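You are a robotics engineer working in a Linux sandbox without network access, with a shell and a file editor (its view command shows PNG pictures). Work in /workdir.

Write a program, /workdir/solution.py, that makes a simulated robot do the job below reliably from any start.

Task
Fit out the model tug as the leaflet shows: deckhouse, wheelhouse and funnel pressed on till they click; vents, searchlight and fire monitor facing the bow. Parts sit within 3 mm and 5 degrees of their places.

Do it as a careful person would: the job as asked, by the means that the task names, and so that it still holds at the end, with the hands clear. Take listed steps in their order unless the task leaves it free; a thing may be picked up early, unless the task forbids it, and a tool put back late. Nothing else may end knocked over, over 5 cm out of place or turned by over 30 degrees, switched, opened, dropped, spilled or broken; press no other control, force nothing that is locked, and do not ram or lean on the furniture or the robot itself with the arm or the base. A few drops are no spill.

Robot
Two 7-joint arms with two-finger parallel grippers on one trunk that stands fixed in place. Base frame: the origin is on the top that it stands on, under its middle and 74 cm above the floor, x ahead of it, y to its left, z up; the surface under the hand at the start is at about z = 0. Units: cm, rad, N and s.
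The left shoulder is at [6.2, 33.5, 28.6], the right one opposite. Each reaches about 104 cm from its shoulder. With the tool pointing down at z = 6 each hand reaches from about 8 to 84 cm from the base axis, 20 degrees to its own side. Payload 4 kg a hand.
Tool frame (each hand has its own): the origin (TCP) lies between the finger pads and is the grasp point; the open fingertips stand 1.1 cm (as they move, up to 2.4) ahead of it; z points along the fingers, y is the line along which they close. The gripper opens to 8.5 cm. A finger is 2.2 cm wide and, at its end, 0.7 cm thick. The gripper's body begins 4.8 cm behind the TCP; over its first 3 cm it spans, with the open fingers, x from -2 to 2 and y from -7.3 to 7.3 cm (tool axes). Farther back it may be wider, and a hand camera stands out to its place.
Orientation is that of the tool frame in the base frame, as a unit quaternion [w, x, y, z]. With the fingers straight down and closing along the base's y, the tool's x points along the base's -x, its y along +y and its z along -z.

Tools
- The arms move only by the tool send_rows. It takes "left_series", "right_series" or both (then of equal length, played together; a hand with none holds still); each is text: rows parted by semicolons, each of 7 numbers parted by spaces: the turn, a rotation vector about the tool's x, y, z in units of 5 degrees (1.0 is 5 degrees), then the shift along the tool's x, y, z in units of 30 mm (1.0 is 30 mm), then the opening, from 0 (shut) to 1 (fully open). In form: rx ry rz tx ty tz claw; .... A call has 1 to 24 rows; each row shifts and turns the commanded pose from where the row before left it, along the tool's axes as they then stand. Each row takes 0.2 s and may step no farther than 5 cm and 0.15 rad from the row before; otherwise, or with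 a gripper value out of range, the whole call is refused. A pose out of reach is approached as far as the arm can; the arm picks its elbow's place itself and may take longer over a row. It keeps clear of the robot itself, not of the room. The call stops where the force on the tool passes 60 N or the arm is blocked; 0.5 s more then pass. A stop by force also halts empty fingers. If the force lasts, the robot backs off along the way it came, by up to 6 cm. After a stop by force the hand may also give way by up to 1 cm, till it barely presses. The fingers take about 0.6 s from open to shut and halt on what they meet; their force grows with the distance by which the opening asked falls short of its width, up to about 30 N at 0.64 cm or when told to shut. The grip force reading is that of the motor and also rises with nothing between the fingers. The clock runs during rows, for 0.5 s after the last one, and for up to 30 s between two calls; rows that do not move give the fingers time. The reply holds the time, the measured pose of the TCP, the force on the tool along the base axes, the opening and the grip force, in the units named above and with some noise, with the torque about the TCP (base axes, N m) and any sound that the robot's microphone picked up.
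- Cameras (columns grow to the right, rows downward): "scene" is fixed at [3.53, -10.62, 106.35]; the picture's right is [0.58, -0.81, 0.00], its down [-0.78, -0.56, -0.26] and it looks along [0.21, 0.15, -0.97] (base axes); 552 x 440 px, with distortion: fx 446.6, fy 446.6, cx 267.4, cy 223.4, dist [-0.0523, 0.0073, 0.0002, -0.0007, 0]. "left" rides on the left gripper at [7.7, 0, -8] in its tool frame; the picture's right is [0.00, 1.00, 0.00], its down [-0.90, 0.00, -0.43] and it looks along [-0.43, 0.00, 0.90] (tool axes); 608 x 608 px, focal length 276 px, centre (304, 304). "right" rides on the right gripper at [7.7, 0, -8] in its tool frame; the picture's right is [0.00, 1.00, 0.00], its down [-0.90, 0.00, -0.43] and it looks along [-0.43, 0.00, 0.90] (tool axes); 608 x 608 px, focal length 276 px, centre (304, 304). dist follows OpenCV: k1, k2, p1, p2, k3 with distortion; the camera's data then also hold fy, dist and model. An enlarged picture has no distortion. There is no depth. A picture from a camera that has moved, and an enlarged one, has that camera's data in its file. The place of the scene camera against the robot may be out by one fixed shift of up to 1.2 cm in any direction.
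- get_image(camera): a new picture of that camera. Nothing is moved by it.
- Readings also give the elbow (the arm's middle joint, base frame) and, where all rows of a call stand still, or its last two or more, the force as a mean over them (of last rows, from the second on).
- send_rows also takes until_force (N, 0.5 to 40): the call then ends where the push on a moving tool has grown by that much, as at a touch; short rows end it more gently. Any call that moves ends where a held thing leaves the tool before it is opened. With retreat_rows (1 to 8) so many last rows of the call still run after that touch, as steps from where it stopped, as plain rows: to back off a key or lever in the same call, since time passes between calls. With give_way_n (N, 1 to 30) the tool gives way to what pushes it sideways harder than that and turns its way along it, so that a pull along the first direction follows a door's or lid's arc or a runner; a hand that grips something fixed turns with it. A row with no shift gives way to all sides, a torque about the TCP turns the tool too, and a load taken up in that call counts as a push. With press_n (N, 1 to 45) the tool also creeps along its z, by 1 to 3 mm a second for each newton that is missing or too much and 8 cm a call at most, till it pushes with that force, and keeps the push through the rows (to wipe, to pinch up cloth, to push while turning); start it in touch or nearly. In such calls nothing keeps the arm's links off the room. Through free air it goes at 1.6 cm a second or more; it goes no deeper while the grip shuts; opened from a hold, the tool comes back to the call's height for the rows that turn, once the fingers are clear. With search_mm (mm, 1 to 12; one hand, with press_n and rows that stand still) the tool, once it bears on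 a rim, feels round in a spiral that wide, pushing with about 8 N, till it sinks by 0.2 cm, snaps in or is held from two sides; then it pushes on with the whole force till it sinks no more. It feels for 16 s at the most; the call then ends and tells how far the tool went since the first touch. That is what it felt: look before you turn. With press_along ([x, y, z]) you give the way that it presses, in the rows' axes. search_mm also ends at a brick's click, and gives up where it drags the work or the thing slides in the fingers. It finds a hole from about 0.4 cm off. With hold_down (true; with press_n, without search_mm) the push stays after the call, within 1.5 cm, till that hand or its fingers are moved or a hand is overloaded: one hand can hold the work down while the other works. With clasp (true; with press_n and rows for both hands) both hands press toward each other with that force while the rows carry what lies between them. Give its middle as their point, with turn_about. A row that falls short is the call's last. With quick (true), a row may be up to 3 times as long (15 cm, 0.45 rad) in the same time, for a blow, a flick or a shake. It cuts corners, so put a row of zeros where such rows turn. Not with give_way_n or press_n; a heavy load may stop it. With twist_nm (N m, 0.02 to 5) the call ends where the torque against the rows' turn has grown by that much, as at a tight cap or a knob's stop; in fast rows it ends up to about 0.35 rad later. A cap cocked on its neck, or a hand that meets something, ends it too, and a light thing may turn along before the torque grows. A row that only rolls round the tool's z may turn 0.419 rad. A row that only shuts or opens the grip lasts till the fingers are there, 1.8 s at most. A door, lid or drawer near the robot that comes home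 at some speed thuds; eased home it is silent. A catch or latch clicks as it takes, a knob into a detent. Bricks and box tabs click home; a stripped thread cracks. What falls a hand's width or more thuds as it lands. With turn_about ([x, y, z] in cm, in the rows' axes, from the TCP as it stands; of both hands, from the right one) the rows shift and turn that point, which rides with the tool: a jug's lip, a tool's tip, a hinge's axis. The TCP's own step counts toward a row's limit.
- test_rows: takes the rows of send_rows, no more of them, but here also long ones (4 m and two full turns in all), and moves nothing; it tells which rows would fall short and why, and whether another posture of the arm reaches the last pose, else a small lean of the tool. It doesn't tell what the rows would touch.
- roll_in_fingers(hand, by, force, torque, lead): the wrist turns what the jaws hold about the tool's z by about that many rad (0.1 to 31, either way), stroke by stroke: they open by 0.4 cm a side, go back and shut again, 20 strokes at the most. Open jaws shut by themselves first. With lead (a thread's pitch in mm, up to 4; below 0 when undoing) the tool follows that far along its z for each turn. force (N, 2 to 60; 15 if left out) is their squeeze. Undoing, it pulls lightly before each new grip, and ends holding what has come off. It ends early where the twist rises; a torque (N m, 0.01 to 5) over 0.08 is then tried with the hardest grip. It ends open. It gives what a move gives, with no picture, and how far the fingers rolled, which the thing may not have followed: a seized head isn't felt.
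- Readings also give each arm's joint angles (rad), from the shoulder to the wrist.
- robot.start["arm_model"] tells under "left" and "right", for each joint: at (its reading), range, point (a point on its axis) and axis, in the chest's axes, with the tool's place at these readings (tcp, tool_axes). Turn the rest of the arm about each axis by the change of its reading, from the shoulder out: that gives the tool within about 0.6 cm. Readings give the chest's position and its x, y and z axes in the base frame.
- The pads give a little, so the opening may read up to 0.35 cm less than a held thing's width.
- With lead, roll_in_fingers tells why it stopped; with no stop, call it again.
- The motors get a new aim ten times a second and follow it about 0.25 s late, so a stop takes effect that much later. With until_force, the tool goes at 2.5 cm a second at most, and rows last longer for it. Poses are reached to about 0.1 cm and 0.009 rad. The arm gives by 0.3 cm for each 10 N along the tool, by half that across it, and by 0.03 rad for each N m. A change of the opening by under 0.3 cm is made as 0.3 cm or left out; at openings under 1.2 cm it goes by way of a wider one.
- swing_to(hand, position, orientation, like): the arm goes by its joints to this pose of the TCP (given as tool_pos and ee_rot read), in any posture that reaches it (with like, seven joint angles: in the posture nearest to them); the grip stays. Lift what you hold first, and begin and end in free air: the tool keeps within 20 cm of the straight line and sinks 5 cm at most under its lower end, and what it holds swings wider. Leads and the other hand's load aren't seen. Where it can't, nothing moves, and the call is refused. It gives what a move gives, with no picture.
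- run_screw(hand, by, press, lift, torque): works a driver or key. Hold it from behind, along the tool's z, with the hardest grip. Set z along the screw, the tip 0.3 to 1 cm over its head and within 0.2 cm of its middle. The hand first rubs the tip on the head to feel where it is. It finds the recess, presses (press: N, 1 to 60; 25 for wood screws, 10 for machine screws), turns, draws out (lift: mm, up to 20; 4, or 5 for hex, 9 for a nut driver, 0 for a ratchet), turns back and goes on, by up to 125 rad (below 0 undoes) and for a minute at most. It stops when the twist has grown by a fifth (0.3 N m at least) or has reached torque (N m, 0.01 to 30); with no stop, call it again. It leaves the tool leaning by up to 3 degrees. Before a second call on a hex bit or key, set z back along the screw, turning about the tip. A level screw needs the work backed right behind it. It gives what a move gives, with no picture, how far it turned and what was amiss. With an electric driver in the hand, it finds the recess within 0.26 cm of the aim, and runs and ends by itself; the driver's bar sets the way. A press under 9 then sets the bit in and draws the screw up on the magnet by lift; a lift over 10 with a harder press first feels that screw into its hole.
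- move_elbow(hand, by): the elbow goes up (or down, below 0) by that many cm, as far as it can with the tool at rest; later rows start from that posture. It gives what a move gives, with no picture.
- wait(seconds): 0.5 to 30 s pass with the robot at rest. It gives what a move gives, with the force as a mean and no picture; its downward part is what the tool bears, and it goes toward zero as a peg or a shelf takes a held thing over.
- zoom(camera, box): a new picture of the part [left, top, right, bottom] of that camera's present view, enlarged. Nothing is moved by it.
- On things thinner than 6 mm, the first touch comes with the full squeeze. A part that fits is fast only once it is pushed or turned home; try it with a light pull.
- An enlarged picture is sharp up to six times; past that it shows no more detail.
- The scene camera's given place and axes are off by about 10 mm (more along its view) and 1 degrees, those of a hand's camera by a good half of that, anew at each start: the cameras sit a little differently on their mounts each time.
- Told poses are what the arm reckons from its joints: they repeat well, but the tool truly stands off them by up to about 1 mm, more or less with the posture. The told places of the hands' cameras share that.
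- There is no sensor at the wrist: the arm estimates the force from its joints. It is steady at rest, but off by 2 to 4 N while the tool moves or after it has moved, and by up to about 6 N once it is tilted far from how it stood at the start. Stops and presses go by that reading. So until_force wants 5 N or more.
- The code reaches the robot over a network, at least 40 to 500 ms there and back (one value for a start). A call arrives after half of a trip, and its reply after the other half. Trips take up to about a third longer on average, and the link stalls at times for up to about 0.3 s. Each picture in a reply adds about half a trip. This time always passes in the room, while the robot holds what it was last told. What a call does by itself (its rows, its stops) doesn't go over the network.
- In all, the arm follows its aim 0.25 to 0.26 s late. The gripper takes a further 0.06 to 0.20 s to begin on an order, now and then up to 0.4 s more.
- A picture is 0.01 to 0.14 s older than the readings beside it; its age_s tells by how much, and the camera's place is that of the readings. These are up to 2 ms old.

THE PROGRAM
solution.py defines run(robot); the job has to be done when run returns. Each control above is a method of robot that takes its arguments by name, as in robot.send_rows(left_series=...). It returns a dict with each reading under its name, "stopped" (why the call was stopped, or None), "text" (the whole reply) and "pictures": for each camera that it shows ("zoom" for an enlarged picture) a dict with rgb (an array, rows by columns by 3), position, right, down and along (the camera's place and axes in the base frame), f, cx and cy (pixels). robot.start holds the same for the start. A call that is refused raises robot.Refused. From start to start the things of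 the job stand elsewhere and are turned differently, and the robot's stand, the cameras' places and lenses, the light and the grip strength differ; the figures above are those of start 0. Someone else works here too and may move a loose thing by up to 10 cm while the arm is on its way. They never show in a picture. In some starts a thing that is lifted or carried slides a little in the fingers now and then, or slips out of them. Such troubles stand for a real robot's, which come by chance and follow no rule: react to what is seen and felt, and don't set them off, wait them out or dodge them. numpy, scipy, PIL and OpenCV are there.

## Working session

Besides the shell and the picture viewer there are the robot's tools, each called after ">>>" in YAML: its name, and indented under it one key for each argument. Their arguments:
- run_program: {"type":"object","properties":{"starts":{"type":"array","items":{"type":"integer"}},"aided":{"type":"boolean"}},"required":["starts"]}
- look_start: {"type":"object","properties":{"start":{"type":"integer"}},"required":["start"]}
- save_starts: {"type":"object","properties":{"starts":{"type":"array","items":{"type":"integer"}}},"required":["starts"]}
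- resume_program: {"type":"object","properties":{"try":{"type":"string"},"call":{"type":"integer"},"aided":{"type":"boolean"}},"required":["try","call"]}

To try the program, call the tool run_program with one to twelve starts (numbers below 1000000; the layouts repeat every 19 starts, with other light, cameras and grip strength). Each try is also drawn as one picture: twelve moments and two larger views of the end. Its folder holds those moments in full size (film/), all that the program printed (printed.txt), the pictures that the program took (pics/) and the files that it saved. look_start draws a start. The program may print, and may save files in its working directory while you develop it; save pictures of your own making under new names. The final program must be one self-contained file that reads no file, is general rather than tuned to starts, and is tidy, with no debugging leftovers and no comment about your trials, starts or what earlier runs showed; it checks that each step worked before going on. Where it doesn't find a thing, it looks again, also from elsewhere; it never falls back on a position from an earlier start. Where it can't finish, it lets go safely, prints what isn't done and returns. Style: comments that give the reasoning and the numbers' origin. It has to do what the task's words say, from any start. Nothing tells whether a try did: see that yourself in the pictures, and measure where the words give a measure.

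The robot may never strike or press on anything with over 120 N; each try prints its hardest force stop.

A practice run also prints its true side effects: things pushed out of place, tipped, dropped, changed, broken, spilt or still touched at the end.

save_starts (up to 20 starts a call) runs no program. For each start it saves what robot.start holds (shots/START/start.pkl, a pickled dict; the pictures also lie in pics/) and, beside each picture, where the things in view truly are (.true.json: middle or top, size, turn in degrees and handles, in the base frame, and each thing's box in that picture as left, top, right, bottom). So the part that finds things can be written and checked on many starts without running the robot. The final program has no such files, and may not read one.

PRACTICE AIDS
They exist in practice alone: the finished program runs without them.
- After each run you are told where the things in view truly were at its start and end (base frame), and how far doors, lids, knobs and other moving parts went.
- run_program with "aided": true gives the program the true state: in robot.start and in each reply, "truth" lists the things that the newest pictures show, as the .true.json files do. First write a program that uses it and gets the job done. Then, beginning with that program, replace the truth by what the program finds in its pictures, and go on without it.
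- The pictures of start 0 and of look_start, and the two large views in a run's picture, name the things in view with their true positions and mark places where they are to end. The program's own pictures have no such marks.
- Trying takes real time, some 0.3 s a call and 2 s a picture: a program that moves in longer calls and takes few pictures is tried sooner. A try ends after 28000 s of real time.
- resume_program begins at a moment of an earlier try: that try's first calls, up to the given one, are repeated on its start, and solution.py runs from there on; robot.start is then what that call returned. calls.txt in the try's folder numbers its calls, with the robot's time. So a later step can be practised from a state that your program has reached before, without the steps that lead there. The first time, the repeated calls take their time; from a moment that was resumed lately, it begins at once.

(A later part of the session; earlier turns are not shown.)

```bash
cd /workdir/dev && for s in 274 275 266; do rm -rf ../runs/028_start$s/pics; echo == $s; ./lg ../runs/028_start$s 170 | tail -45; done
```

```text
== 274
 found fire monitor v[16, 17] 4:72/84/100 low 0.04 c=[21.64 -20.25 0.47] t94 y-87 TRUE d=[0 0 -0.1] t93 y-87
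PLAN aside fire monitor right 7s at 455s #164 final=False w=1.16 y=[-0.99 -0.17 0.] tip=[0.09 -0.31 0.45] lean 8->8 spare 1.5 take=[22.76 -19.67 2.65] leave=[32.27 -11.9 
PLAN fire monitor right 8s at 455s #164 final=False w=1.16 y=[-0.99 -0.17 0.] tip=[0.09 -0.31 0.45] lean 8->8 spare 1.5 take=[22.76 -19.67 2.65] leave=[32.27 -11.9 2.65]
 take fire monitor v[18] 4:77/85/100 c=[21.72 -20.24 0.43] t94 y-87 TRUE d=[-0.1 0 0] t93 y-87
 go grip #173 t=307 p=[22.86 -19.64 2.7] F=[0 0 0.] w=1.1 
 grip v19 64 64 [0.08 -0.08 0.01] [0 0 0.] w=1.1 t94 y-87 TRUE d=[-0.1 0.1 0.1] t100 y-85
 grip v20 57 62 62 62 58 60 61 59 60 [0.02 0.05 0.] [0 0 0.] w=1.1 t94 y-110 TRUE d=[-0.1 0.1 0.1] t101 y-108
 go lay #180 t=320 until_force=5 p=[32.41 -11.82 2.8] F=[0 1. 0] w=1.1 row 12 touch
 ** MOVED #181 red fire monitor [31.0, -11.9, 0.6] y-108 t100 -> [31.0, -12.0, 0.4] y-110 t93
 go grip #181 t=322 p=[32.41 -11.83 2.8] F=[0 1. -1.] w=2.74 
 found fire monitor v[21, 22] 4:81/85/100 low -0.02 c=[30.94 -12.06 0.42] t93 y-110 TRUE d=[0.1 0.1 0] t93 y-110
PLAN fire monitor right 5s at 527s #193 final=False PASS w=1.10 y=[0.98 0.21 0] tip=[0.01 -0.06 -0.66] lean 8->44 spare 1.5 take=[32.62 -12.08 2.96] leave=[40.4 -27.82 18
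 take fire monitor v[23] 5:88/90/100 c=[30.93 -12.01 0.44] t93 y-110 TRUE d=[0.1 0 0] t93 y-110
 go grip #204 t=357 p=[32.64 -12.06 2.94] F=[-1. 0 0] w=1.06 
 go go_to #205 t=358 p=[32.64 -11.99 6.23] F=[0 0 -2.] w=0.0 row 4 : the held thing left the tool
 found fire monitor v[24, 25] 3:69/87/100 low 0.05 c=[31.11 -12.5 0.48] t94 y-111 TRUE d=[0 0.1 -0.1] t93 y-111
 found fire monitor v[26, 27] 4:81/84/100 low 0.03 c=[31.11 -12.51 0.47] t93 y-111 TRUE d=[0 0.1 -0.1] t93 y-111
PLAN fire monitor right 6s at 598s #232 final=False PASS w=1.10 y=[-0.98 -0.21 0.] tip=[0.01 -0.07 -0.66] lean 8->44 spare 0.9 take=[32.77 -12.56 2.97] leave=[40.41 -27.8
 take fire monitor v[28] 4:79/84/100 c=[31.15 -12.5 0.44] t93 y-110 TRUE d=[-0.1 0.1 0] t93 y-111
 go grip #243 t=404 p=[32.85 -12.53 2.97] F=[0 -1. -1.] w=1.06 
 grip v29 75 78 [0.02 0 0] [0 0 0.] w=1.06 t93 y-110 TRUE d=[-0.1 0 0] t92 y-111
 grip v30 73 76 [0 0 0] [0 0 0.] w=1.06 t41 y-147 TRUE d=[0 0 0.] t41 y-148
PLAN take_over fire monitor left 2s at 643s #259 final=False w=0.72 y=[0 -1. 0.] tip=[0 0 1.25] lean 41->0 spare 1.5 take=[37.42 -24.48 20.07] leave=[33.5 17.29 3.64]
 take fire monitor v[31] 4:84/89/96 c=[37.95 -25.91 18.19] t41 y-148 TRUE d=[0.1 0 0.] t41 y-148
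 go grip #271 t=445 p=[37.39 -24.44 20.1] F=[-1. 1. -4.] w=0.68 
 go grip #272 t=447 p=[40.41 -27.77 18.56] F=[-1. -1. 0] w=2.77 
 grip v32 73 71 [-0.07 0.01 0.01] [0 0 0] w=0.68 t41 y-148 TRUE d=[0.1 0.1 0.1] t41 y-147
!! The fire monitor has slid in the fingers.
 grip v33 53 77 77 35 37 68 39 39 54 [-0.02 0.01 0.07] [0 -2.3 -0.7] w=0.68 t2 y-29 TRUE d=[0.1 0 0] t3 y-30
 go lay #299 t=490 until_force=5 p=[33.53 17.28 3.69] F=[-2. 0 1.] w=0.68 row 12 touch
 go grip #300 t=492 p=[33.53 17.28 3.68] F=[-2. 0 1.] w=2.28 
 found fire monitor v[34, 35] 4:88/82/100 low 0.09 c=[34.08 16.96 1.35] t0 y-30 TRUE d=[0 0 -0.1] t0 y-30
PLAN fire monitor left 2s at 767s #312 final=True w=1.10 y=[0 -1. 0.] tip=[0 0 0.25] lean 0->0 spare 1.5 take=[33.56 17.26 2.65] leave=[24.35 0.81 14.65]
RESULT monitor: (8,8) (8,44 pass) [the fire monitor slipped out of the fingers] (8,44 pass) UP
Traceback (most recent call last):
 File "solution.py", line 2499, in _
 try: old(*a)
 ~~~^^^^
 File "solution.py", line 2496, in fit_out
 TRUTH.clear(); raise Setback('end')
 ^^^^^^^^^^^^^^^^^^^^
<run_path>.Setback: end

!! Stopped: end.
!! Not done: the deckhouse is not in its place; the windlass is not in its place; the winch is not in its place; the lifeboat is not in its place; the flagstaff is not in
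== 275
 grip v17 75 72 [0.01 0 0.] [0 0 0] w=0.72 t0 y108 TRUE d=[-0.1 -0.1 0.1] t2 y108
 grip v18 70 68 [0 0 0] [0 0 0.] w=0.68 t42 y-30 TRUE d=[0 0 0.] t41 y-30
 go lay #163 t=266 until_force=5 p=[33.3 -26.18 4.08] F=[1. -1. 2.] w=0.68 row 12 touch
 ** MOVED #164 red fire monitor [33.0, -28.0, 2.2] y-30 t40 -> [33.4, -27.8, 1.8] y-41 t68
 go grip #164 t=267 p=[33.3 -26.18 4.07] F=[0 -1. 1.] w=2.29 
 ** MOVED #165 red fire monitor [33.4, -27.8, 1.8] y-41 t68 -> [33.6, -27.6, 1.3] y-44 t93
 found fire monitor v[19, 20] 4:74/89/100 low 0.93 c=[33.66 -27.54 1.37] t92 y-44 TRUE d=[-0.1 -0.1 -0.1] t93 y-44
PLAN fire monitor right 5s at 491s #176 final=False PASS w=1.09 y=[0.97 -0.23 0.] tip=[0.01 0.05 -0.66] lean 8->43 spare 1.5 take=[32.17 -28.31 3.87] leave=[50.31 -27. 11
 take fire monitor v[21] 4:80/86/100 c=[33.66 -27.58 1.34] t92 y-44 TRUE d=[-0.1 0 0] t93 y-44
 go grip #186 t=292 p=[32.23 -28.35 3.89] F=[0 0 0.] w=1.08 
!! The fire monitor has slid in the fingers.
 grip v22 57 73 73 75 57 49 29 71 49 [0.08 0.01 -0.25] [3.6 11. -0.7] w=1.08 t81 y-41 TRUE d=[-0.1 0 -0.1] t82 y-42
 WIDE 195 [33.99, -47.67, 56.41] [50.31, -26.99, 11.64] [-0.466, 0.855, -0.312, 1.56, -0.449, 1.185, 2.339]
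 grip v23 80 74 [0 0.01 0] [0 0 0.] w=1.08 t30 y32 TRUE d=[0 -0.1 -0.2] t31 y30
 go lay #210 t=326 until_force=5 p=[32.34 -27.95 3.95] F=[-1. -1. 1.] w=1.08 row 20 touch
 go grip #211 t=328 p=[32.34 -27.96 3.95] F=[-1. -1. 1.] w=2.75 
 found fire monitor v[24, 25] 4:72/90/100 low 0.92 c=[33.65 -27.67 1.35] t91 y-44 TRUE d=[-0.1 0 -0.1] t93 y-44
PLAN fire monitor right 3s at 585s #222 final=False PASS w=1.09 y=[-0.97 0.24 0] tip=[0.05 0.21 -0.69] lean 8->43 spare 1.5 take=[32.14 -28.46 3.68] leave=[50.25 -26.88 1
 take fire monitor v[26] 5:87/91/100 c=[33.69 -27.67 1.33] t91 y-44 TRUE d=[-0.1 0 0] t93 y-44
 go grip #237 t=359 p=[32.22 -28.43 3.65] F=[1. 1. 2.] w=1.08 
 grip v27 64 70 [-0.07 0.03 -0.01] [0 0 0.] w=1.08 t91 y-44 TRUE d=[0 -0.1 0.1] t89 y-45
 grip v28 67 66 [-0.01 -0.08 0.01] [0 0 0.] w=1.08 t41 y27 TRUE d=[0 -0.2 -0.1] t38 y30
PLAN take_over fire monitor left 1s at 629s #248 final=False w=0.72 y=[0 -1. 0.] tip=[0 0 1.25] lean 41->0 spare 1.5 take=[49.09 -22.77 13.29] leave=[32.5 24.29 4.52]
 take fire monitor v[29] 4:83/80/91 c=[50.09 -24.24 11.38] t41 y29 TRUE d=[-0.1 0 -0.1] t38 y30
 go grip #263 t=390 p=[49.07 -23.04 13.31] F=[-2. 1. 4.] w=0.72 
 go grip #264 t=391 p=[50.29 -26.9 11.56] F=[1. 0 0] w=2.68 
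 grip v30 62 71 [-0.06 0 0.01] [0 0 0] w=0.68 t40 y29 TRUE d=[-0.1 0 0] t39 y28
!! The fire monitor has slid in the fingers.
 grip v31 59 81 81 32 46 41 30 42 81 [-0.02 -0.01 0.02] [0 -1.6 1.5] w=0.68 t2 y-31 TRUE d=[-0.1 0.1 0] t2 y-30
 go lay #280 t=417 until_force=5 p=[32.47 24.23 4.59] F=[-1. 1. 3.] w=0.68 row 13 touch
 go grip #281 t=418 p=[32.46 24.23 4.58] F=[-1. 1. 2.] w=2.29 
 found fire monitor v[32, 33] 4:84/91/100 low 0.90 c=[33.06 23.93 2.17] t0 y-28 TRUE d=[-0.1 0.1 0.] t0 y-28
PLAN fire monitor left 3s at 723s #292 final=True w=1.10 y=[0 -1. 0.] tip=[0 0 0.25] lean 0->0 spare 1.5 take=[32.55 24.2 3.55] leave=[25.04 -3.34 14.65]
RESULT monitor: (8,43 pass) [the left hand cannot take the fire monitor over] (8,43 pass) UP
Traceback (most recent call last):
 File "solution.py", line 2499, in _
 try: old(*a)
 ~~~^^^^
 File "solution.py", line 2496, in fit_out
 TRUTH.clear(); raise Setback('end')
 ^^^^^^^^^^^^^^^^^^^^
<run_path>.Setback: end

!! Stopped: end.
!! Not done: the deckhouse is not in its place; the windlass is not in its place; the winch is not in its place; the lifeboat is not in its place; the flagstaff is not in
== 266
!! The fire monitor has slid in the fingers.
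 grip v18 40 43 43 36 32 27 16 16 27 [-0.07 -0.82 0.58] [0.3 -15.1 1.9] w=0.49 t44 y-102 TRUE d=[-0.2 -0.3 1.] t42 y-91
 go lay #163 t=264 until_force=5 p=[34.82 -29.27 5.01] F=[0 1. 0.] w=0.49 
 ** MOVED #164 red fire monitor [32.8, -28.2, 2.8] y-79 t43 -> [33.6, -25.3, 1.3] y93 t93
 go grip #164 t=266 p=[34.81 -29.27 5.] F=[0 1. 0.] w=2.08 
 found fire monitor v[19, 20] 1:40/79/100 low 0.84 c=[33.57 -26.15 1.91] t95 y-79 TRUE d=[0 0.8 -0.6] t93 y93
 found fire monitor v[21, 22] 3:61/92/100 low 0.91 c=[33.5 -25.28 1.36] t92 y93 TRUE d=[0.1 0 -0.1] t93 y93
 found fire monitor v[23, 24] 3:70/89/100 low 0.97 c=[33.51 -25.29 1.4] t94 y92 TRUE d=[0.1 0 -0.1] t93 y93
PLAN fire monitor right 5s at 522s #196 final=False PASS w=1.10 y=[-0.98 -0.17 0.] tip=[0.02 -0.09 -0.65] lean 8->44 spare 1.5 take=[31.95 -25.91 3.84] leave=[42.08 -9.8 
 take fire monitor v[25] 4:79/89/100 c=[33.48 -25.28 1.33] t94 y93 TRUE d=[0.1 0 0] t93 y93
 go grip #205 t=304 p=[31.96 -25.92 3.87] F=[-2. 1. 3.] w=1.08 
 grip v26 69 72 [-0.03 -0.06 0.] [0 0 0.] w=1.08 t94 y93 TRUE d=[0.1 0 0.1] t88 y93
 grip v27 68 73 [0 0.01 0] [0 0 0.] w=1.08 t41 y-177 TRUE d=[0.1 0 0.1] t36 y180
 go lay #251 t=334 until_force=5 p=[31.97 -25.96 3.85] F=[-1. 1. 1.] w=1.08 row 20 touch
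 ** MOVED #252 red fire monitor [33.6, -25.3, 1.4] y92 t88 -> [33.6, -25.4, 1.3] y93 t93
 go grip #252 t=335 p=[31.97 -25.96 3.85] F=[-1. 1. 0] w=2.75 
 found fire monitor v[28, 29] 3:69/90/100 low 1.03 c=[33.59 -25.33 1.47] t94 y92 TRUE d=[0 -0.1 -0.2] t93 y93
PLAN fire monitor right 6s at 614s #264 final=False PASS w=1.09 y=[0.99 0.16 0] tip=[0.01 -0.09 -0.65] lean 8->44 spare 1.5 take=[32.02 -25.94 3.84] leave=[42.03 -9.81 17
 take fire monitor v[30] 5:86/93/100 c=[33.64 -25.3 1.34] t94 y93 TRUE d=[0 -0.1 0] t93 y93
 go grip #276 t=363 p=[32.08 -25.95 3.83] F=[-2. 2. 2.] w=1.08 
 grip v31 69 72 [-0.04 0.01 -0.01] [0 0 0] w=1.08 t94 y93 TRUE d=[-0.1 0 0] t93 y93
 grip v32 72 74 [0.03 0.01 -0.03] [0 0 0] w=1.08 t41 y-178 TRUE d=[0 0 -0.1] t40 y180
PLAN take_over fire monitor left 1s at 657s #288 final=False w=0.72 y=[0 1. 0.] tip=[0 0 1.25] lean 41->0 spare 1.5 take=[41.39 -5.39 19.22] leave=[49.58 24. 3.64]
 take fire monitor v[33] 4:78/87/96 c=[41.03 -7.06 17.37] t41 y180 TRUE d=[0.1 0.1 -0.1] t40 y180
 trim 4 calls, left [-0.04 -0.05 0.06] 0.0035
 go grip #305 t=397 p=[41.39 -5.51 19.25] F=[0 1. -2.] w=0.73 
 go grip #306 t=399 p=[42.09 -9.82 17.59] F=[-3. 3. -2.] w=2.65 
 grip v34 69 63 [-0.02 0.01 0] [0 0 0] w=0.68 t42 y-180 TRUE d=[0.1 0.1 -0.1] t40 y-180
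 grip v35 66 68 [0 0.01 0.] [0 0 0] w=0.68 t0 y-180 TRUE d=[0 0.1 0] t1 y-180
 go lay #325 t=424 until_force=5 p=[49.52 24. 3.73] F=[0 -1. 0.] w=0.68 row 12 touch
 go grip #326 t=425 p=[49.52 24. 3.73] F=[0 -1. 0] w=2.27 
 found fire monitor v[36, 37] 5:86/83/100 low 0.03 c=[49.01 24.09 1.29] t0 y180 TRUE d=[0 0 0.] t0 y-180
PLAN fire monitor left 1s at 748s #338 final=True w=1.10 y=[0 1. 0.] tip=[0 0 0.25] lean 0->0 spare 1.5 take=[49.58 24.1 2.65] leave=[27.42 2.12 14.65]
RESULT monitor: (8,44 pass) [the left hand cannot take the fire monitor over] (8,44 pass) UP
Traceback (most recent call last):
 File "solution.py", line 2499, in _
 try: old(*a)
 ~~~^^^^
 File "solution.py", line 2496, in fit_out
 TRUTH.clear(); raise Setback('end')
 ^^^^^^^^^^^^^^^^^^^^
<run_path>.Setback: end

!! Stopped: end.
!! Not done: the deckhouse is not in its place; the windlass is not in its place; the winch is not in its place; the lifeboat is not in its place; the flagstaff is not in
```

```bash
cd /workdir/dev && sed -n 205,252p ../runs/028_start266/calls.txt | cut -c1-150; cat p7.py; sed -n 186,210p ../runs/028_start275/calls.txt | cut -c1-100
```

```text
205 304.4 s send_rows
206 306.0 s send_rows
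207 306.1 s zoom
208 306.3 s test_rows
209 308.7 s send_rows
210 309.5 s move_elbow
211 311.9 s send_rows
212 314.1 s move_elbow
213 315.5 s send_rows
214 315.5 s zoom
215 315.9 s test_rows
216 316.1 s test_rows
217 316.3 s test_rows
218 316.4 s test_rows
219 316.7 s test_rows
220 316.9 s test_rows
221 317.0 s test_rows
222 317.3 s test_rows
223 317.4 s test_rows
224 317.5 s test_rows
225 317.7 s test_rows
226 317.8 s test_rows
227 317.9 s test_rows
228 318.1 s test_rows
229 318.2 s test_rows
230 318.4 s test_rows
231 318.5 s test_rows
232 318.7 s test_rows
233 318.9 s test_rows
234 319.0 s test_rows
235 319.1 s test_rows
236 319.2 s test_rows
237 319.4 s test_rows
238 319.5 s test_rows
239 319.6 s test_rows
240 319.8 s test_rows
241 319.9 s test_rows
242 320.0 s test_rows
243 320.1 s test_rows
244 320.2 s test_rows
245 321.8 s send_rows
246 321.9 s test_rows
247 324.1 s send_rows
248 326.4 s send_rows
249 328.0 s send_rows
250 328.9 s move_elbow
251 333.5 s send_rows
252 335.1 s send_rows
from p1 import *
def restore(run,n):
    R=pickle.load(open(f'/workdir/runs/{run}/rec.pkl','rb')); V={r['n']:r for r in R if r['kind']=='view'}; r=V[n]
    for t in [*b.boards.values(),*b.parts,b.hull,b.leaflet,b.basket]: t.pose=r['things'].get(t.name)
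    for p in b.parts: p.aboard=inv(b.hull.pose)@p.pose if p.name in r['fitted'] else None
    for s in arms: arms[s].pose=upright_tool((31,25*arms[s].sign,22),0)
    return R
186 292.2 s send_rows
187 293.9 s send_rows
188 294.0 s zoom
189 295.8 s test_rows
190 298.0 s send_rows
191 300.4 s send_rows
192 301.7 s move_elbow
193 302.9 s send_rows
194 303.9 s move_elbow
195 305.1 s send_rows
196 306.4 s move_elbow
197 307.4 s send_rows
198 307.5 s zoom
199 309.6 s send_rows
200 309.8 s test_rows
201 310.8 s send_rows
202 311.9 s send_rows
203 312.9 s send_rows
204 314.2 s send_rows
205 315.4 s send_rows
206 317.8 s send_rows
207 318.8 s move_elbow
208 320.4 s send_rows
209 321.6 s move_elbow
210 326.3 s send_rows
```

```bash
cd /workdir/dev && cat src/50_arm.py src/70_scout.py
```

```text
# ---------------------------------------------------------------- arms

class Setback(Exception):
    """A step did not work."""


def wrapped(angles):
    return (angles + np.pi) % (2 * np.pi) - np.pi


def between(first, second, share):
    pose = turn(share * turn_between(first, second)) @ first
    pose[:3, 3] = first[:3, 3] + share * (second[:3, 3] - first[:3, 3])
    return pose


def steps_along(poses, length, swing):
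    """The poses after the first, with more between them so that no step is longer or turns more than given."""
    steps = []
    for first, second in zip(poses, poses[1:]):
        count = max(norm(second[:3, 3] - first[:3, 3]) / length, norm(turn_between(first, second)) / swing, 1)
        steps += [between(first, second, share) for share in np.linspace(0, 1, int(np.ceil(count)) + 1)[1:]]
    return steps


def thinned(route):
    """At most nine poses of a route, with its first and last stretch: for asking the robot about it."""
    return [route[i] for i in np.unique(np.linspace(0, len(route) - 2, 8).round().astype(int))] + route[-1:]


def stitched(tiles):
    """One picture from overlapping enlargements of one view. Each has its own exposure."""
    centres = np.array([(tile["cx"], tile["cy"]) for tile in tiles])
    corners = centres.max(0) - centres
    side = len(tiles[0]["rgb"])
    size = tuple(int(n) + side for n in corners.max(0))
    ramp = np.minimum(np.arange(1, side + 1), np.arange(side, 0, -1)).astype(np.float32)
    total, weights = np.zeros((size[1], size[0], 3), np.float32), np.full((size[1], size[0], 1), 1e-9, np.float32)
    for tile, corner in zip(tiles, corners):
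        move = np.column_stack([np.eye(2), corner])
        rgb = cv2.warpAffine(np.asarray(tile["rgb"], np.float32), move, size, borderMode=cv2.BORDER_REPLICATE)
        weight = cv2.warpAffine(np.outer(ramp, ramp), move, size)[..., None]
        shared = (np.minimum(weight, weights) > 1)[..., 0]
        if shared.any():
            rgb *= (total[shared] / weights[shared]).sum(0) / (rgb[shared].sum(0) + 1)
        total += rgb * weight
        weights += weight
    return dict(tiles[0], rgb=total / weights, cx=centres[:, 0].max(), cy=centres[:, 1].max())


class Arm:
    UPPER_ARM, FOREARM, HAND = 42.1, 31.4, 31.0  # between the joints of the robot's arm model

    def __init__(self, robot, side):
        self.robot, self.side = robot, side
        self.sign = 1 if side == "left" else -1
        joints = np.array(robot.start["arm_model"][side]["point"]) + robot.start["chest position"]
        self.shoulder = np.append(joints[0, :2], joints[1, 2])
        self.lens = robot.start["pictures"][side]
        self.mount_error = np.eye(4)
        self.biases = []  # by which the told places of the camera disagreed with those of the tool
        # The camera's colour cast is that of the light, nearly grey pixels: mostly the table.
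        pixels = np.asarray(self.lens["rgb"], np.float32)[::4, ::4].reshape(-1, 3) + 1
        pixels = pixels[pixels.mean(1) >= np.median(pixels.mean(1))]
        pixels /= pixels.mean(1, keepdims=True)
        self.white = np.median(pixels[np.ptp(pixels, axis=1) <= max(0.22, np.ptp(pixels, axis=1).min())], axis=0)
        self.clicks = 0
        self.read(robot.start)
        self.opening = min(self.width, FULLY_OPEN)

    def read(self, reply):
        self.reply = reply
        self.pose = shift(reply[self.side + "_tool_pos"])
        self.pose[:3, :3] = Rotation.from_quat(np.roll(reply[self.side + "_ee_rot"], -1)).as_matrix()
        self.width = reply[self.side + "_grip_width"]
        self.clicks += "snap" in reply["text"].partition("heard:")[2].split("\n")[0]

    def wrist(self, pose):
        return pose[:3, 3] - self.HAND * pose[:3, 2] - self.shoulder

    def posture(self, pose):
        """The joint angles for a pose, with the elbow straight above the line from shoulder to wrist."""
        x, y, z = self.wrist(pose)
        upper, fore = self.UPPER_ARM, self.FOREARM
        elbow = np.arccos(np.clip((x * x + y * y + z * z - upper ** 2 - fore ** 2) / (2 * upper * fore), -1, 1))
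        lean = np.arctan2(np.hypot(x, y), z) - np.arctan2(fore * np.sin(elbow), upper + fore * np.cos(elbow))
        heading = np.arctan2(y, x)
        hand = turn(-Y * (lean + elbow)) @ turn(-Z * heading) @ pose
        twist, bend = np.arctan2(hand[1, 2], hand[0, 2]), np.arccos(np.clip(hand[2, 2], -1, 1))
        roll = np.arctan2(hand[0, 1] - hand[1, 0], -hand[0, 0] - hand[1, 1])
        return np.array([-heading, lean, 0, elbow, twist, bend, wrapped(roll - twist)]) * ([self.sign, 1] * 4)[:7]

    def wall_gap(self, pose):
        """How far the elbow is from the right wall, while it is up."""
        heading, lean = self.posture(pose)[:2]
        return self.shoulder[1] - self.sign * self.UPPER_ARM * np.sin(lean) * np.sin(heading) - RIGHT_WALL

    def has_room(self, pose):
        """Whether the elbow can bend to this pose, and the arm stays off its own foot, the walls and the shelf."""
        reach = self.wrist(pose)
        x, y, z = reach + self.shoulder
        return (25 < norm(reach) < 71 and norm(reach[:2]) > 24.5 - 0.55 * reach[2]  # 25 cm is at the elbow's stop
                and x < BACK_WALL - 7 and y > RIGHT_WALL + 9 and (z < SHELF[1] - 8 or x < SHELF[0] - 8)
                and self.wall_gap(pose) > 16.5)  # the elbow's radius is 6 cm, and it may wander by 8

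    def droop(self, pose):
        """By what angle the hand hangs down from the forearm's line.

        A wrist that passes through straight comes out bent backwards, with the forearm twisted to its
        stop. From then on it forces the elbow sideways, so poses and routes keep the hand hanging.
        """
        twist, bend = self.posture(pose)[4:6]
        return bend * np.cos(twist)

    def bent_backwards(self):
        return self.reply[self.side + "_joint angles"][5] < 0

    def strain(self, pose):
        """A cost for a pose: the last joint near its stop at 3.05, the forearm twisted, or the elbow near the wall."""
        twist, _, roll = self.posture(pose)[4:]
        joints = 0.05 * abs(roll) + 3 * max(abs(roll) - 2.6, 0) + 0.3 * twist ** 2
        return joints + 0.25 * max(21 - self.wall_gap(pose), 0)

    def series(self, poses):
        """The rows, as the robot takes them, that lead from where the tool is through these poses."""
        rows = []
        for before, pose in zip([self.pose] + poses, poses):
            step = inv(before) @ pose
            row = [*turn_between(np.eye(4), step) / (5 * DEG), *step[:3, 3] / 3, self.opening / FULLY_OPEN]
            rows.append(" ".join(f"{number:.5f}" for number in row))
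        return {self.side + "_series": "; ".join(rows)}

    def reaches(self, poses):
        try:
            return "fall short" not in self.robot.test_rows(**self.series(poses))["text"]
        except self.robot.Refused:
            return False

    def go(self, poses, speed=20.0, rest=0, **feeling):
        """Go straight from pose to pose (cm/s) and rest for some rows. Tells whether nothing stopped that."""
        steps = steps_along([self.pose] + poses, 0.2 * speed, min(0.14, 0.012 * speed))
        steps += ([self.pose] + steps)[-1:] * rest
        for first in range(0, len(steps), 24):
            self.read(self.robot.send_rows(**self.series(steps[first:first + 24]), **feeling))
            if self.reply["stopped"]:
                return False
        return True

    def follow(self, ways, speed):
        """Go along the first of some routes that the joints allow. Tells whether there is one."""
        route = ahead = next((route for route in ways if self.reaches(thinned(route))), [])
        while ahead:
            count = 1 if self.reply[self.side + "_elbow"][1] < RIGHT_WALL + 22 else 4  # the elbow wanders by up to 3 cm a step
            arrived, ahead = self.go(ahead[:count], speed, rest=1), ahead[count:]
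            self.raise_elbow()
            if not arrived:
                raise Setback(f"the {self.side} hand was stopped on its way")
        return bool(route)

    def distance(self, pose):
        return norm((pose - self.pose)[:3, 3])

    def trim(self, pose, tolerance):
        """Go exactly to a near pose. The arm ignores changes under 0.1 cm, so it comes down onto it by a longer step."""
        for _ in range(4):
            if self.distance(pose) > tolerance or norm(turn_between(self.pose, pose)) > 0.006:
                self.go([shift(0.4 * Z) @ pose, pose], 10, rest=1)

    def grip(self, opening):
        self.opening = min(opening, FULLY_OPEN)
        self.go([], rest=3)

    def press_down(self, force, rows, **feeling):
        self.go([], rest=rows, press_n=force, press_along=(-self.pose[2, :3]).tolist(), **feeling)

    def raise_elbow(self):
        """Left to itself the elbow wanders sideways, in the end as far as the wall."""
        sideways = unit(np.cross(self.wrist(self.pose), Z))
        if abs((self.reply[self.side + "_elbow"] - self.shoulder) @ sideways) > 4:
            self.read(self.robot.move_elbow(hand=self.side, by=15))

    def swing(self, pose):
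        """Go by the joints, into the posture with the elbow up, where it is clear of the room."""
        quaternion = np.roll(Rotation.from_matrix(pose[:3, :3]).as_quat(), 1)
        self.read(self.robot.swing_to(hand=self.side, position=pose[:3, 3].tolist(),
                                      orientation=quaternion.tolist(), like=self.posture(pose).clip(-3, 3).tolist()))

    def look(self, points, detail=0.0):
        """A view of the region round some points: one enlargement, or several for a detail in pixels per cm."""
        seen = apply(inv(self.pose @ MOUNT @ self.mount_error), points)
        full = len(self.lens["rgb"])
        pixels = np.clip(full / 2 + self.lens["f"] * seen[:, :2] / np.maximum(seen[:, 2:], 1), 0, full)
        low, high = pixels.min(0), pixels.max(0)
        side = min((high - low).max() + 1, full * self.lens["f"] / max(seen[:, 2].mean() * detail, 1))
        side = int(np.clip(side, full / 6 + 1, full))  # sharp up to six times
        counts = np.ceil(np.maximum(high - low - side, 0) / (0.92 * side)).astype(int) + 1
        slack = np.maximum(side - (high - low), 0) / 2
        corners = grid(*map(np.linspace, low - slack, high + slack - side, counts)).clip(0, full - side).astype(int)
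        tiles = [self.robot.zoom(camera=self.side, box=[left, top, left + side, top + side])["pictures"]["zoom"]
                 for left, top in corners.tolist()]
        picture = stitched(tiles)
        self.biases.append(picture["position"] - (self.pose @ MOUNT)[:3, 3])
        picture.update(rgb=picture["rgb"] / self.white, position=picture["position"] - np.median(self.biases, axis=0))
        view = View(picture, np.clip(self.width, 0, FULLY_OPEN))
        view.camera = view.told @ self.mount_error
        return view
# ---------------------------------------------------------------- getting about and looking

# Where the camera stands (x, y for the left hand) and which way it lies from the fingers while
# it surveys its half of the table. Four headings let the camera's own errors be told apart.
STATIONS = [(32, 37, 90), (40, 22, 0), (32, 14, -90), (22, 22, -170)]
PARK = (31, 47, 90)
LOOSE = [0.25] * 3 + [6 * DEG] * 3  # the spread of a loose part's pose after the search
WAIST = 1.8  # about the height of a loose part's middle
FROM_AFAR = 0.27  # the share of its outline that makes a part worth a closer look


class ShipMoved(Setback):
    """A step did not work, and the ship may not be where it is thought to be."""


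class Scout:
    """Moves the hands over the bench, and keeps what is known of it up to date."""

    def __init__(self, robot):
        self.bench = Bench()
        self.arms = [Arm(robot, "right"), Arm(robot, "left")]
        self.active = None  # the arm that is not parked
        self.calibrated = []  # the arms whose cameras are known
        self.surveys = Counter()

    @staticmethod
    def station(arm, x, y, way, height):
        return upright_tool((x, y * arm.sign, height), way * DEG * arm.sign) @ shift(-MOUNT[0, 3] * X)

    def unfold(self):
        """A shelf hangs over the far side of the table: both wrists come out from under it before they rise."""
        for arm in self.arms:
            arm.go([shift((31 - arm.pose[0, 3], 26 * arm.sign - arm.pose[1, 3], 0)) @ arm.pose])
        for arm in self.arms:
            arm.swing(self.station(arm, *PARK, 32))

    @staticmethod
    def above(arm, spot):
        """An upright pose as nearly over a spot as the arm has room for, with the camera outward."""
        outward = (spot - arm.shoulder)[:2]
        over = np.clip(arm.shoulder[:2] + unit(outward) * max(norm(outward), 22), (20, RIGHT_WALL + 19), (44, 55))
        return upright_tool((*over, 22), np.arctan2(outward[1], outward[0]))

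    def travel(self, arm, end):
        """Take an empty hand to a pose, with its wrist the right way round."""
        if arm.bent_backwards():  # with the hand nearly in line with the forearm, it takes only a small swing to mend that
            spot = (48, 33 * arm.sign, 24)
            self.cross_over(arm, about(spot, turn(-Y * 28 * DEG)) @ upright_tool(spot, np.pi / 2))
            arm.swing(arm.pose)
        self.cross_over(arm, end)

    def cross_over(self, arm, end):
        """Take an empty hand over everything to a pose."""
        skyline, hand = self.bench.skyline(EMPTY_FLOOR), gripper(FULLY_OPEN).cloud
        ways = list(routes(arm, arm.pose, end, skyline, hand))
        if not ways:  # a hand that leans towards a wall has to rise and come upright first
            arm.go([upright_tool(self.above(arm, arm.pose[:3, 3])[:3, 3], heading(arm.pose))], 10)
            ways = list(routes(arm, arm.pose, end, skyline, hand))
        if not ways:
            raise Setback(f"the {arm.side} arm finds no way")
        if not arm.follow(ways, 22):
            # The wrist has wound itself up. A swing may sink by 5 cm, so it is made high up.
            arm.go([shift(max(27 - arm.pose[2, 3], 0) * Z) @ arm.pose])
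            arm.swing(shift(max(27 - end[2, 3], 0) * Z) @ end)
            if not arm.follow([[arm.pose, end]], 22):
                raise Setback(f"the {arm.side} arm falls short")

    def park(self, arm):
        self.travel(arm, self.station(arm, *PARK, 32))

    def use(self, arm):
        """Only one arm is over the table's middle at a time."""
        if self.active not in (arm, None):
            self.park(self.active)
        self.active = arm
        return arm

    def arms_for(self, spot):
        """The arms, the nearer one first."""
        return sorted(self.arms, key=lambda arm: norm(arm.shoulder - spot) - 12 * (arm is self.active))

    def survey(self, arm):
        """Four views of an arm's half of the table. When they have to be taken again, it is from other places."""
        arm.opening, views, again = FULLY_OPEN, [], self.surveys[arm] % 3
        self.surveys[arm] += 1
        for x, y, way in STATIONS:
            self.travel(self.use(arm), self.station(arm, x - 1.5 * again, y, way + 10 * again, 36 - 1.5 * again))
            views.append(arm.look(box((8, 55), sorted((-16 * arm.sign, 55 * arm.sign)), 0), 16))
        return views

    def overlook(self, spot, *regions):
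        """Two views of each region (points and the detail wanted), from above a spot to its left and right."""
        arm = self.use(self.arms_for(spot)[0])
        poses = [self.above(arm, spot) @ shift(aside * Y) for aside in (-8, 8)]
        arm.opening, skyline, views = FULLY_OPEN, self.bench.skyline(EMPTY_FLOOR), []
        for pose in sorted(poses, key=arm.distance):
            cloud = apply(pose, gripper(FULLY_OPEN).cloud)
            self.travel(arm, shift(np.clip((skyline[Bench.cells(cloud)] - cloud[:, 2]).max(), 0, 4.5) * Z) @ pose)
            views.append([arm.look(*region) for region in regions])
        return list(zip(*views))

    # ------------------------------------------------------------ the big things

    def find_upright(self, thing, views, spot):
        self.bench.stage(views, thing, *self.bench.parts)
        poses = [settle_level(thing.shape, views, pose, 0.5, 2 * DEG, [0.8, 0.5, 0.3])
                 for pose in search_upright(thing.shape, views, np.array(spot))]
        thing.pose = max(poses, key=lambda pose: sum(support(thing.shape, views, pose)[1:3]))

    def circle_ship(self, arm):
        """Three near views of the whole hull."""
        hull, views = self.bench.hull, []
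        over = hull.pose[:3, 3] + max(20, self.bench.ship_top() + 4) * Z
        for way in (-140, -20, 100):
            self.travel(arm, upright_tool(over, way * DEG * arm.sign) @ shift(-2.5 * X))
            views.append(arm.look(apply(hull.pose, hull.shape.corners)))
        return views

    def get_bearings(self, arm):
        """Find how this hand's camera sits, the big things, and the parts on its side."""
        bench, views = self.bench, self.survey(arm)
        board, middle = bench.boards[arm.side], np.array([32, 28 * arm.sign, WAIST])

        # The board's plain outline is caught from afar, though the views disagree by up to 3 cm at first.
        def trial(pose):
            error, (pose,) = calibrate(views, [(board.shape, pose)], np.eye(4), [2.5, 2, 1.5, 1, 0.6, 0.3])
            return support(board.shape, views, pose).outline, error

        guesses = [search_upright(board.shape, [view], middle)[0] for view in views]
        arm.mount_error = trial(max(guesses, key=lambda pose: trial(pose)[0]))[1]
        for thing, spot in ((bench.hull, (28, 0, 0)), (board, middle), (bench.leaflet, (58, 0, 0)), (bench.basket, (42, 58, 0))):
            if (thing.pose is None or thing is bench.hull) and spot[1] * arm.sign >= 0:
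                self.find_upright(thing, views, spot)
        near = self.circle_ship(arm)
        bench.stage(views, *bench.things())
        arm.mount_error, (bench.hull.pose, board.pose) = calibrate(
            views + near, [(bench.hull.shape, bench.hull.pose), (board.shape, board.pose)], arm.mount_error,
            [0.8, 0.5, 0.3, 0.2, 0.15])
        if not all(convincing(support(bench.hull.shape, some, bench.hull.pose), 0.4) for some in (views, near[-1:])):
            raise Setback("the hull is not made out")
        self.calibrated.append(arm)
        self.find_parts(views, middle, 26, [part for part in bench.parts if part.pose is None and part.side == arm.side])

    def see_ship(self, views, spot):
        """Make the ship's pose exact near a spot. Tells whether the views show it about where it was."""
        bench = self.bench
        members = [(bench.hull.shape, np.eye(4))] + [(part.shape, part.aboard) for part in bench.fitted()]
        before, pivot = bench.hull.pose, apply(inv(bench.hull.pose), spot)

        def place(x):
            return [inv(view.camera) @ nudged(before, x, pivot) @ aboard for view in views for _, aboard in members]

        def attempt(swing):
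            pose = nudged(before, fit([(shape, view) for view in views for shape, _ in members], place,
                                      [0.2, 0.2, 1e-3, 1e-4, 1e-4, swing], [0.4, 0.25, 0.12, 0.07], 900), pivot)
            evidence = [support(shape, views, pose @ aboard) for shape, aboard in members]
            weights = [each.shown * shape.radius + 1e-6 for each, (shape, _) in zip(evidence, members)]
            return np.average([each.outline for each in evidence], weights=weights), pose

        # A close view tells the heading less well than the survey did, so that is kept unless the view is against it.
        bench.stage(views)
        kept, swung = attempt(1e-5), attempt(DEG)
        outline, pose = swung if swung[0] > kept[0] + 0.08 else kept
        if outline > 0.4:
            bench.move_ship(pose)
        return outline > 0.4

    def find_ship(self):
        """Find the ship anew. Only views of all of it from several sides tell bow from stern."""
        bench, hull, views = self.bench, self.bench.hull, self.survey(self.active)
        self.find_upright(hull, views, hull.centre)
        bench.move_ship(hull.pose)
        views += self.circle_ship(self.active)
        bench.stage(views)
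        bench.move_ship(settle_level(hull.shape, views, hull.pose, 0.3, DEG, [0.5, 0.3, 0.2, 0.15]))

    def visit_ship(self, part):
        """Two views of a fitted part, with the ship's pose made sure."""
        (views,) = self.overlook(part.centre, (part.surroundings(2.5), 0))
        if not self.see_ship(views, part.centre):
            self.find_ship()
            (views,) = self.overlook(part.centre, (part.surroundings(2.5), 0))
            self.see_ship(views, part.centre)
        return views

    # ------------------------------------------------------------ the parts

    def find_part(self, part, views, spots, outline, masked=False):
        """Look for a part near some spots, with or without what lies beneath masked out."""
        ground = self.bench.beneath(spots[0])
        self.bench.stage(views, part, *(thing for thing, _ in ground if not masked))
        poses = [*search(part.shape, views, spots, ground, 6), *([] if part.pose is None else [part.pose])]
        self.bench.stage(views, part)
        poses = np.array([settle(part.shape, views, pose, LOOSE, [0.3, 0.2, 0.12]) for pose in poses])
        pose, evidence = likeliest(part.shape, views, poses[over_ground(part.shape, poses, ground) > -0.25])
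        part.pose = self.at_rest(part, views, pose) if convincing(evidence, outline) else None

    def at_rest(self, part, views, pose):
        """The pose made more exact by knowing that the part lies on something level."""
        centre = apply(pose, part.shape.centre)
        if angle(pose[:3, 2], Z) < (6 if part.rolls else 2.5) * DEG:
            pose = about(centre, tip_onto(pose[:3, 2], Z)) @ pose
        lowest = apply(pose, part.shape.corners)[:, 2].min()
        level = min([0, *(level for _, level in self.bench.beneath(centre))], key=lambda level: abs(level - lowest))
        if abs(level - lowest) < 0.35:
            pose = shift((level - lowest) * Z) @ pose
        return settle_level(part.shape, views, pose, 0.2, 3 * DEG, [0.2, 0.1])

    def find_parts(self, views, middle, reach, parts):
        """Look for parts all over a region: the conspicuous ones first, so that they mislead no other search."""
        for count, outline, masked in ((7, 0.38, True), (14, FROM_AFAR, False)):
            for part in sorted(parts, key=lambda part: -len(part.shape.skin)):
                if part.pose is None:
                    self.bench.stage(views, *(thing for thing, _ in self.bench.beneath(middle) if not masked))
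                    self.find_part(part, views, likely_spots(part.shape, views, middle, reach, count), outline, masked)

    def check_neighbours(self, part, views):
        """Make sure that the things round a part are still in their places."""
        bench = self.bench
        for thing in [bench.hull, *bench.boards.values(), *(other for other in bench.loose() if other is not part)]:
            bench.stage(views)
            evidence = support(thing.shape, views, settle_level(thing.shape, views, thing.pose, 0.1, DEG, [0.3, 0.2]))
            if evidence.shown < 0.5 or convincing(evidence, FROM_AFAR):
                continue
            if thing is bench.hull:
                self.find_ship()
            elif thing in bench.parts:
                thing.lose(thing.centre)
            else:
                self.find_upright(thing, views, thing.centre)

    def confirm(self, part):
        """Look closely at where a part is thought to be. Tells whether it is there."""
        spot = part.centre
        close, wide = self.overlook(spot, (part.surroundings(3), 0), (spot + box(15, 15, 0), 18))
        self.check_neighbours(part, wide)
        self.find_part(part, close, [spot], 0.45)
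        if part.pose is None:
            part.lose(spot if part.lost_at is None else part.lost_at)
            self.find_parts(wide, np.append(spot[:2], WAIST), 13, [part])
            return False
        part.lost_at = None
        return True

    def hiding_places(self, part):
        """The middles of the regions to search for a part, nearest first to where it was lost or should have been."""
        spot = self.bench.boards[part.side].centre if part.lost_at is None else part.lost_at
        on_deck = apply(self.bench.hull.pose, np.array([(-8, 0, DECK + 1), (8, 0, DECK + 1), (0, 0, UPPER_DECK + 1)]))
        middles = [np.append(spot[:2], WAIST), *on_deck, *grid((20, 42), range(-44, 45, 22), [WAIST])]
        return sorted(middles, key=lambda middle: norm((middle - spot)[:2]))

    def locate(self, part):
        """Make sure of a loose part's pose, and search for it if it is not where it was."""
        def confirmed():  # a look that fails may turn the part up near by, which takes a second one
            return any(part.pose is not None and self.confirm(part) for _ in range(2))

        if confirmed():
            return
        for middle in self.hiding_places(part):
            part.pose = None
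            self.find_parts(*self.overlook(middle, (middle + box(17, 17, 0), 25)), middle, 15, [part])
            if confirmed():
                return
        part.pose = None
        raise Setback(f"the {part.name} is nowhere to be seen")
```

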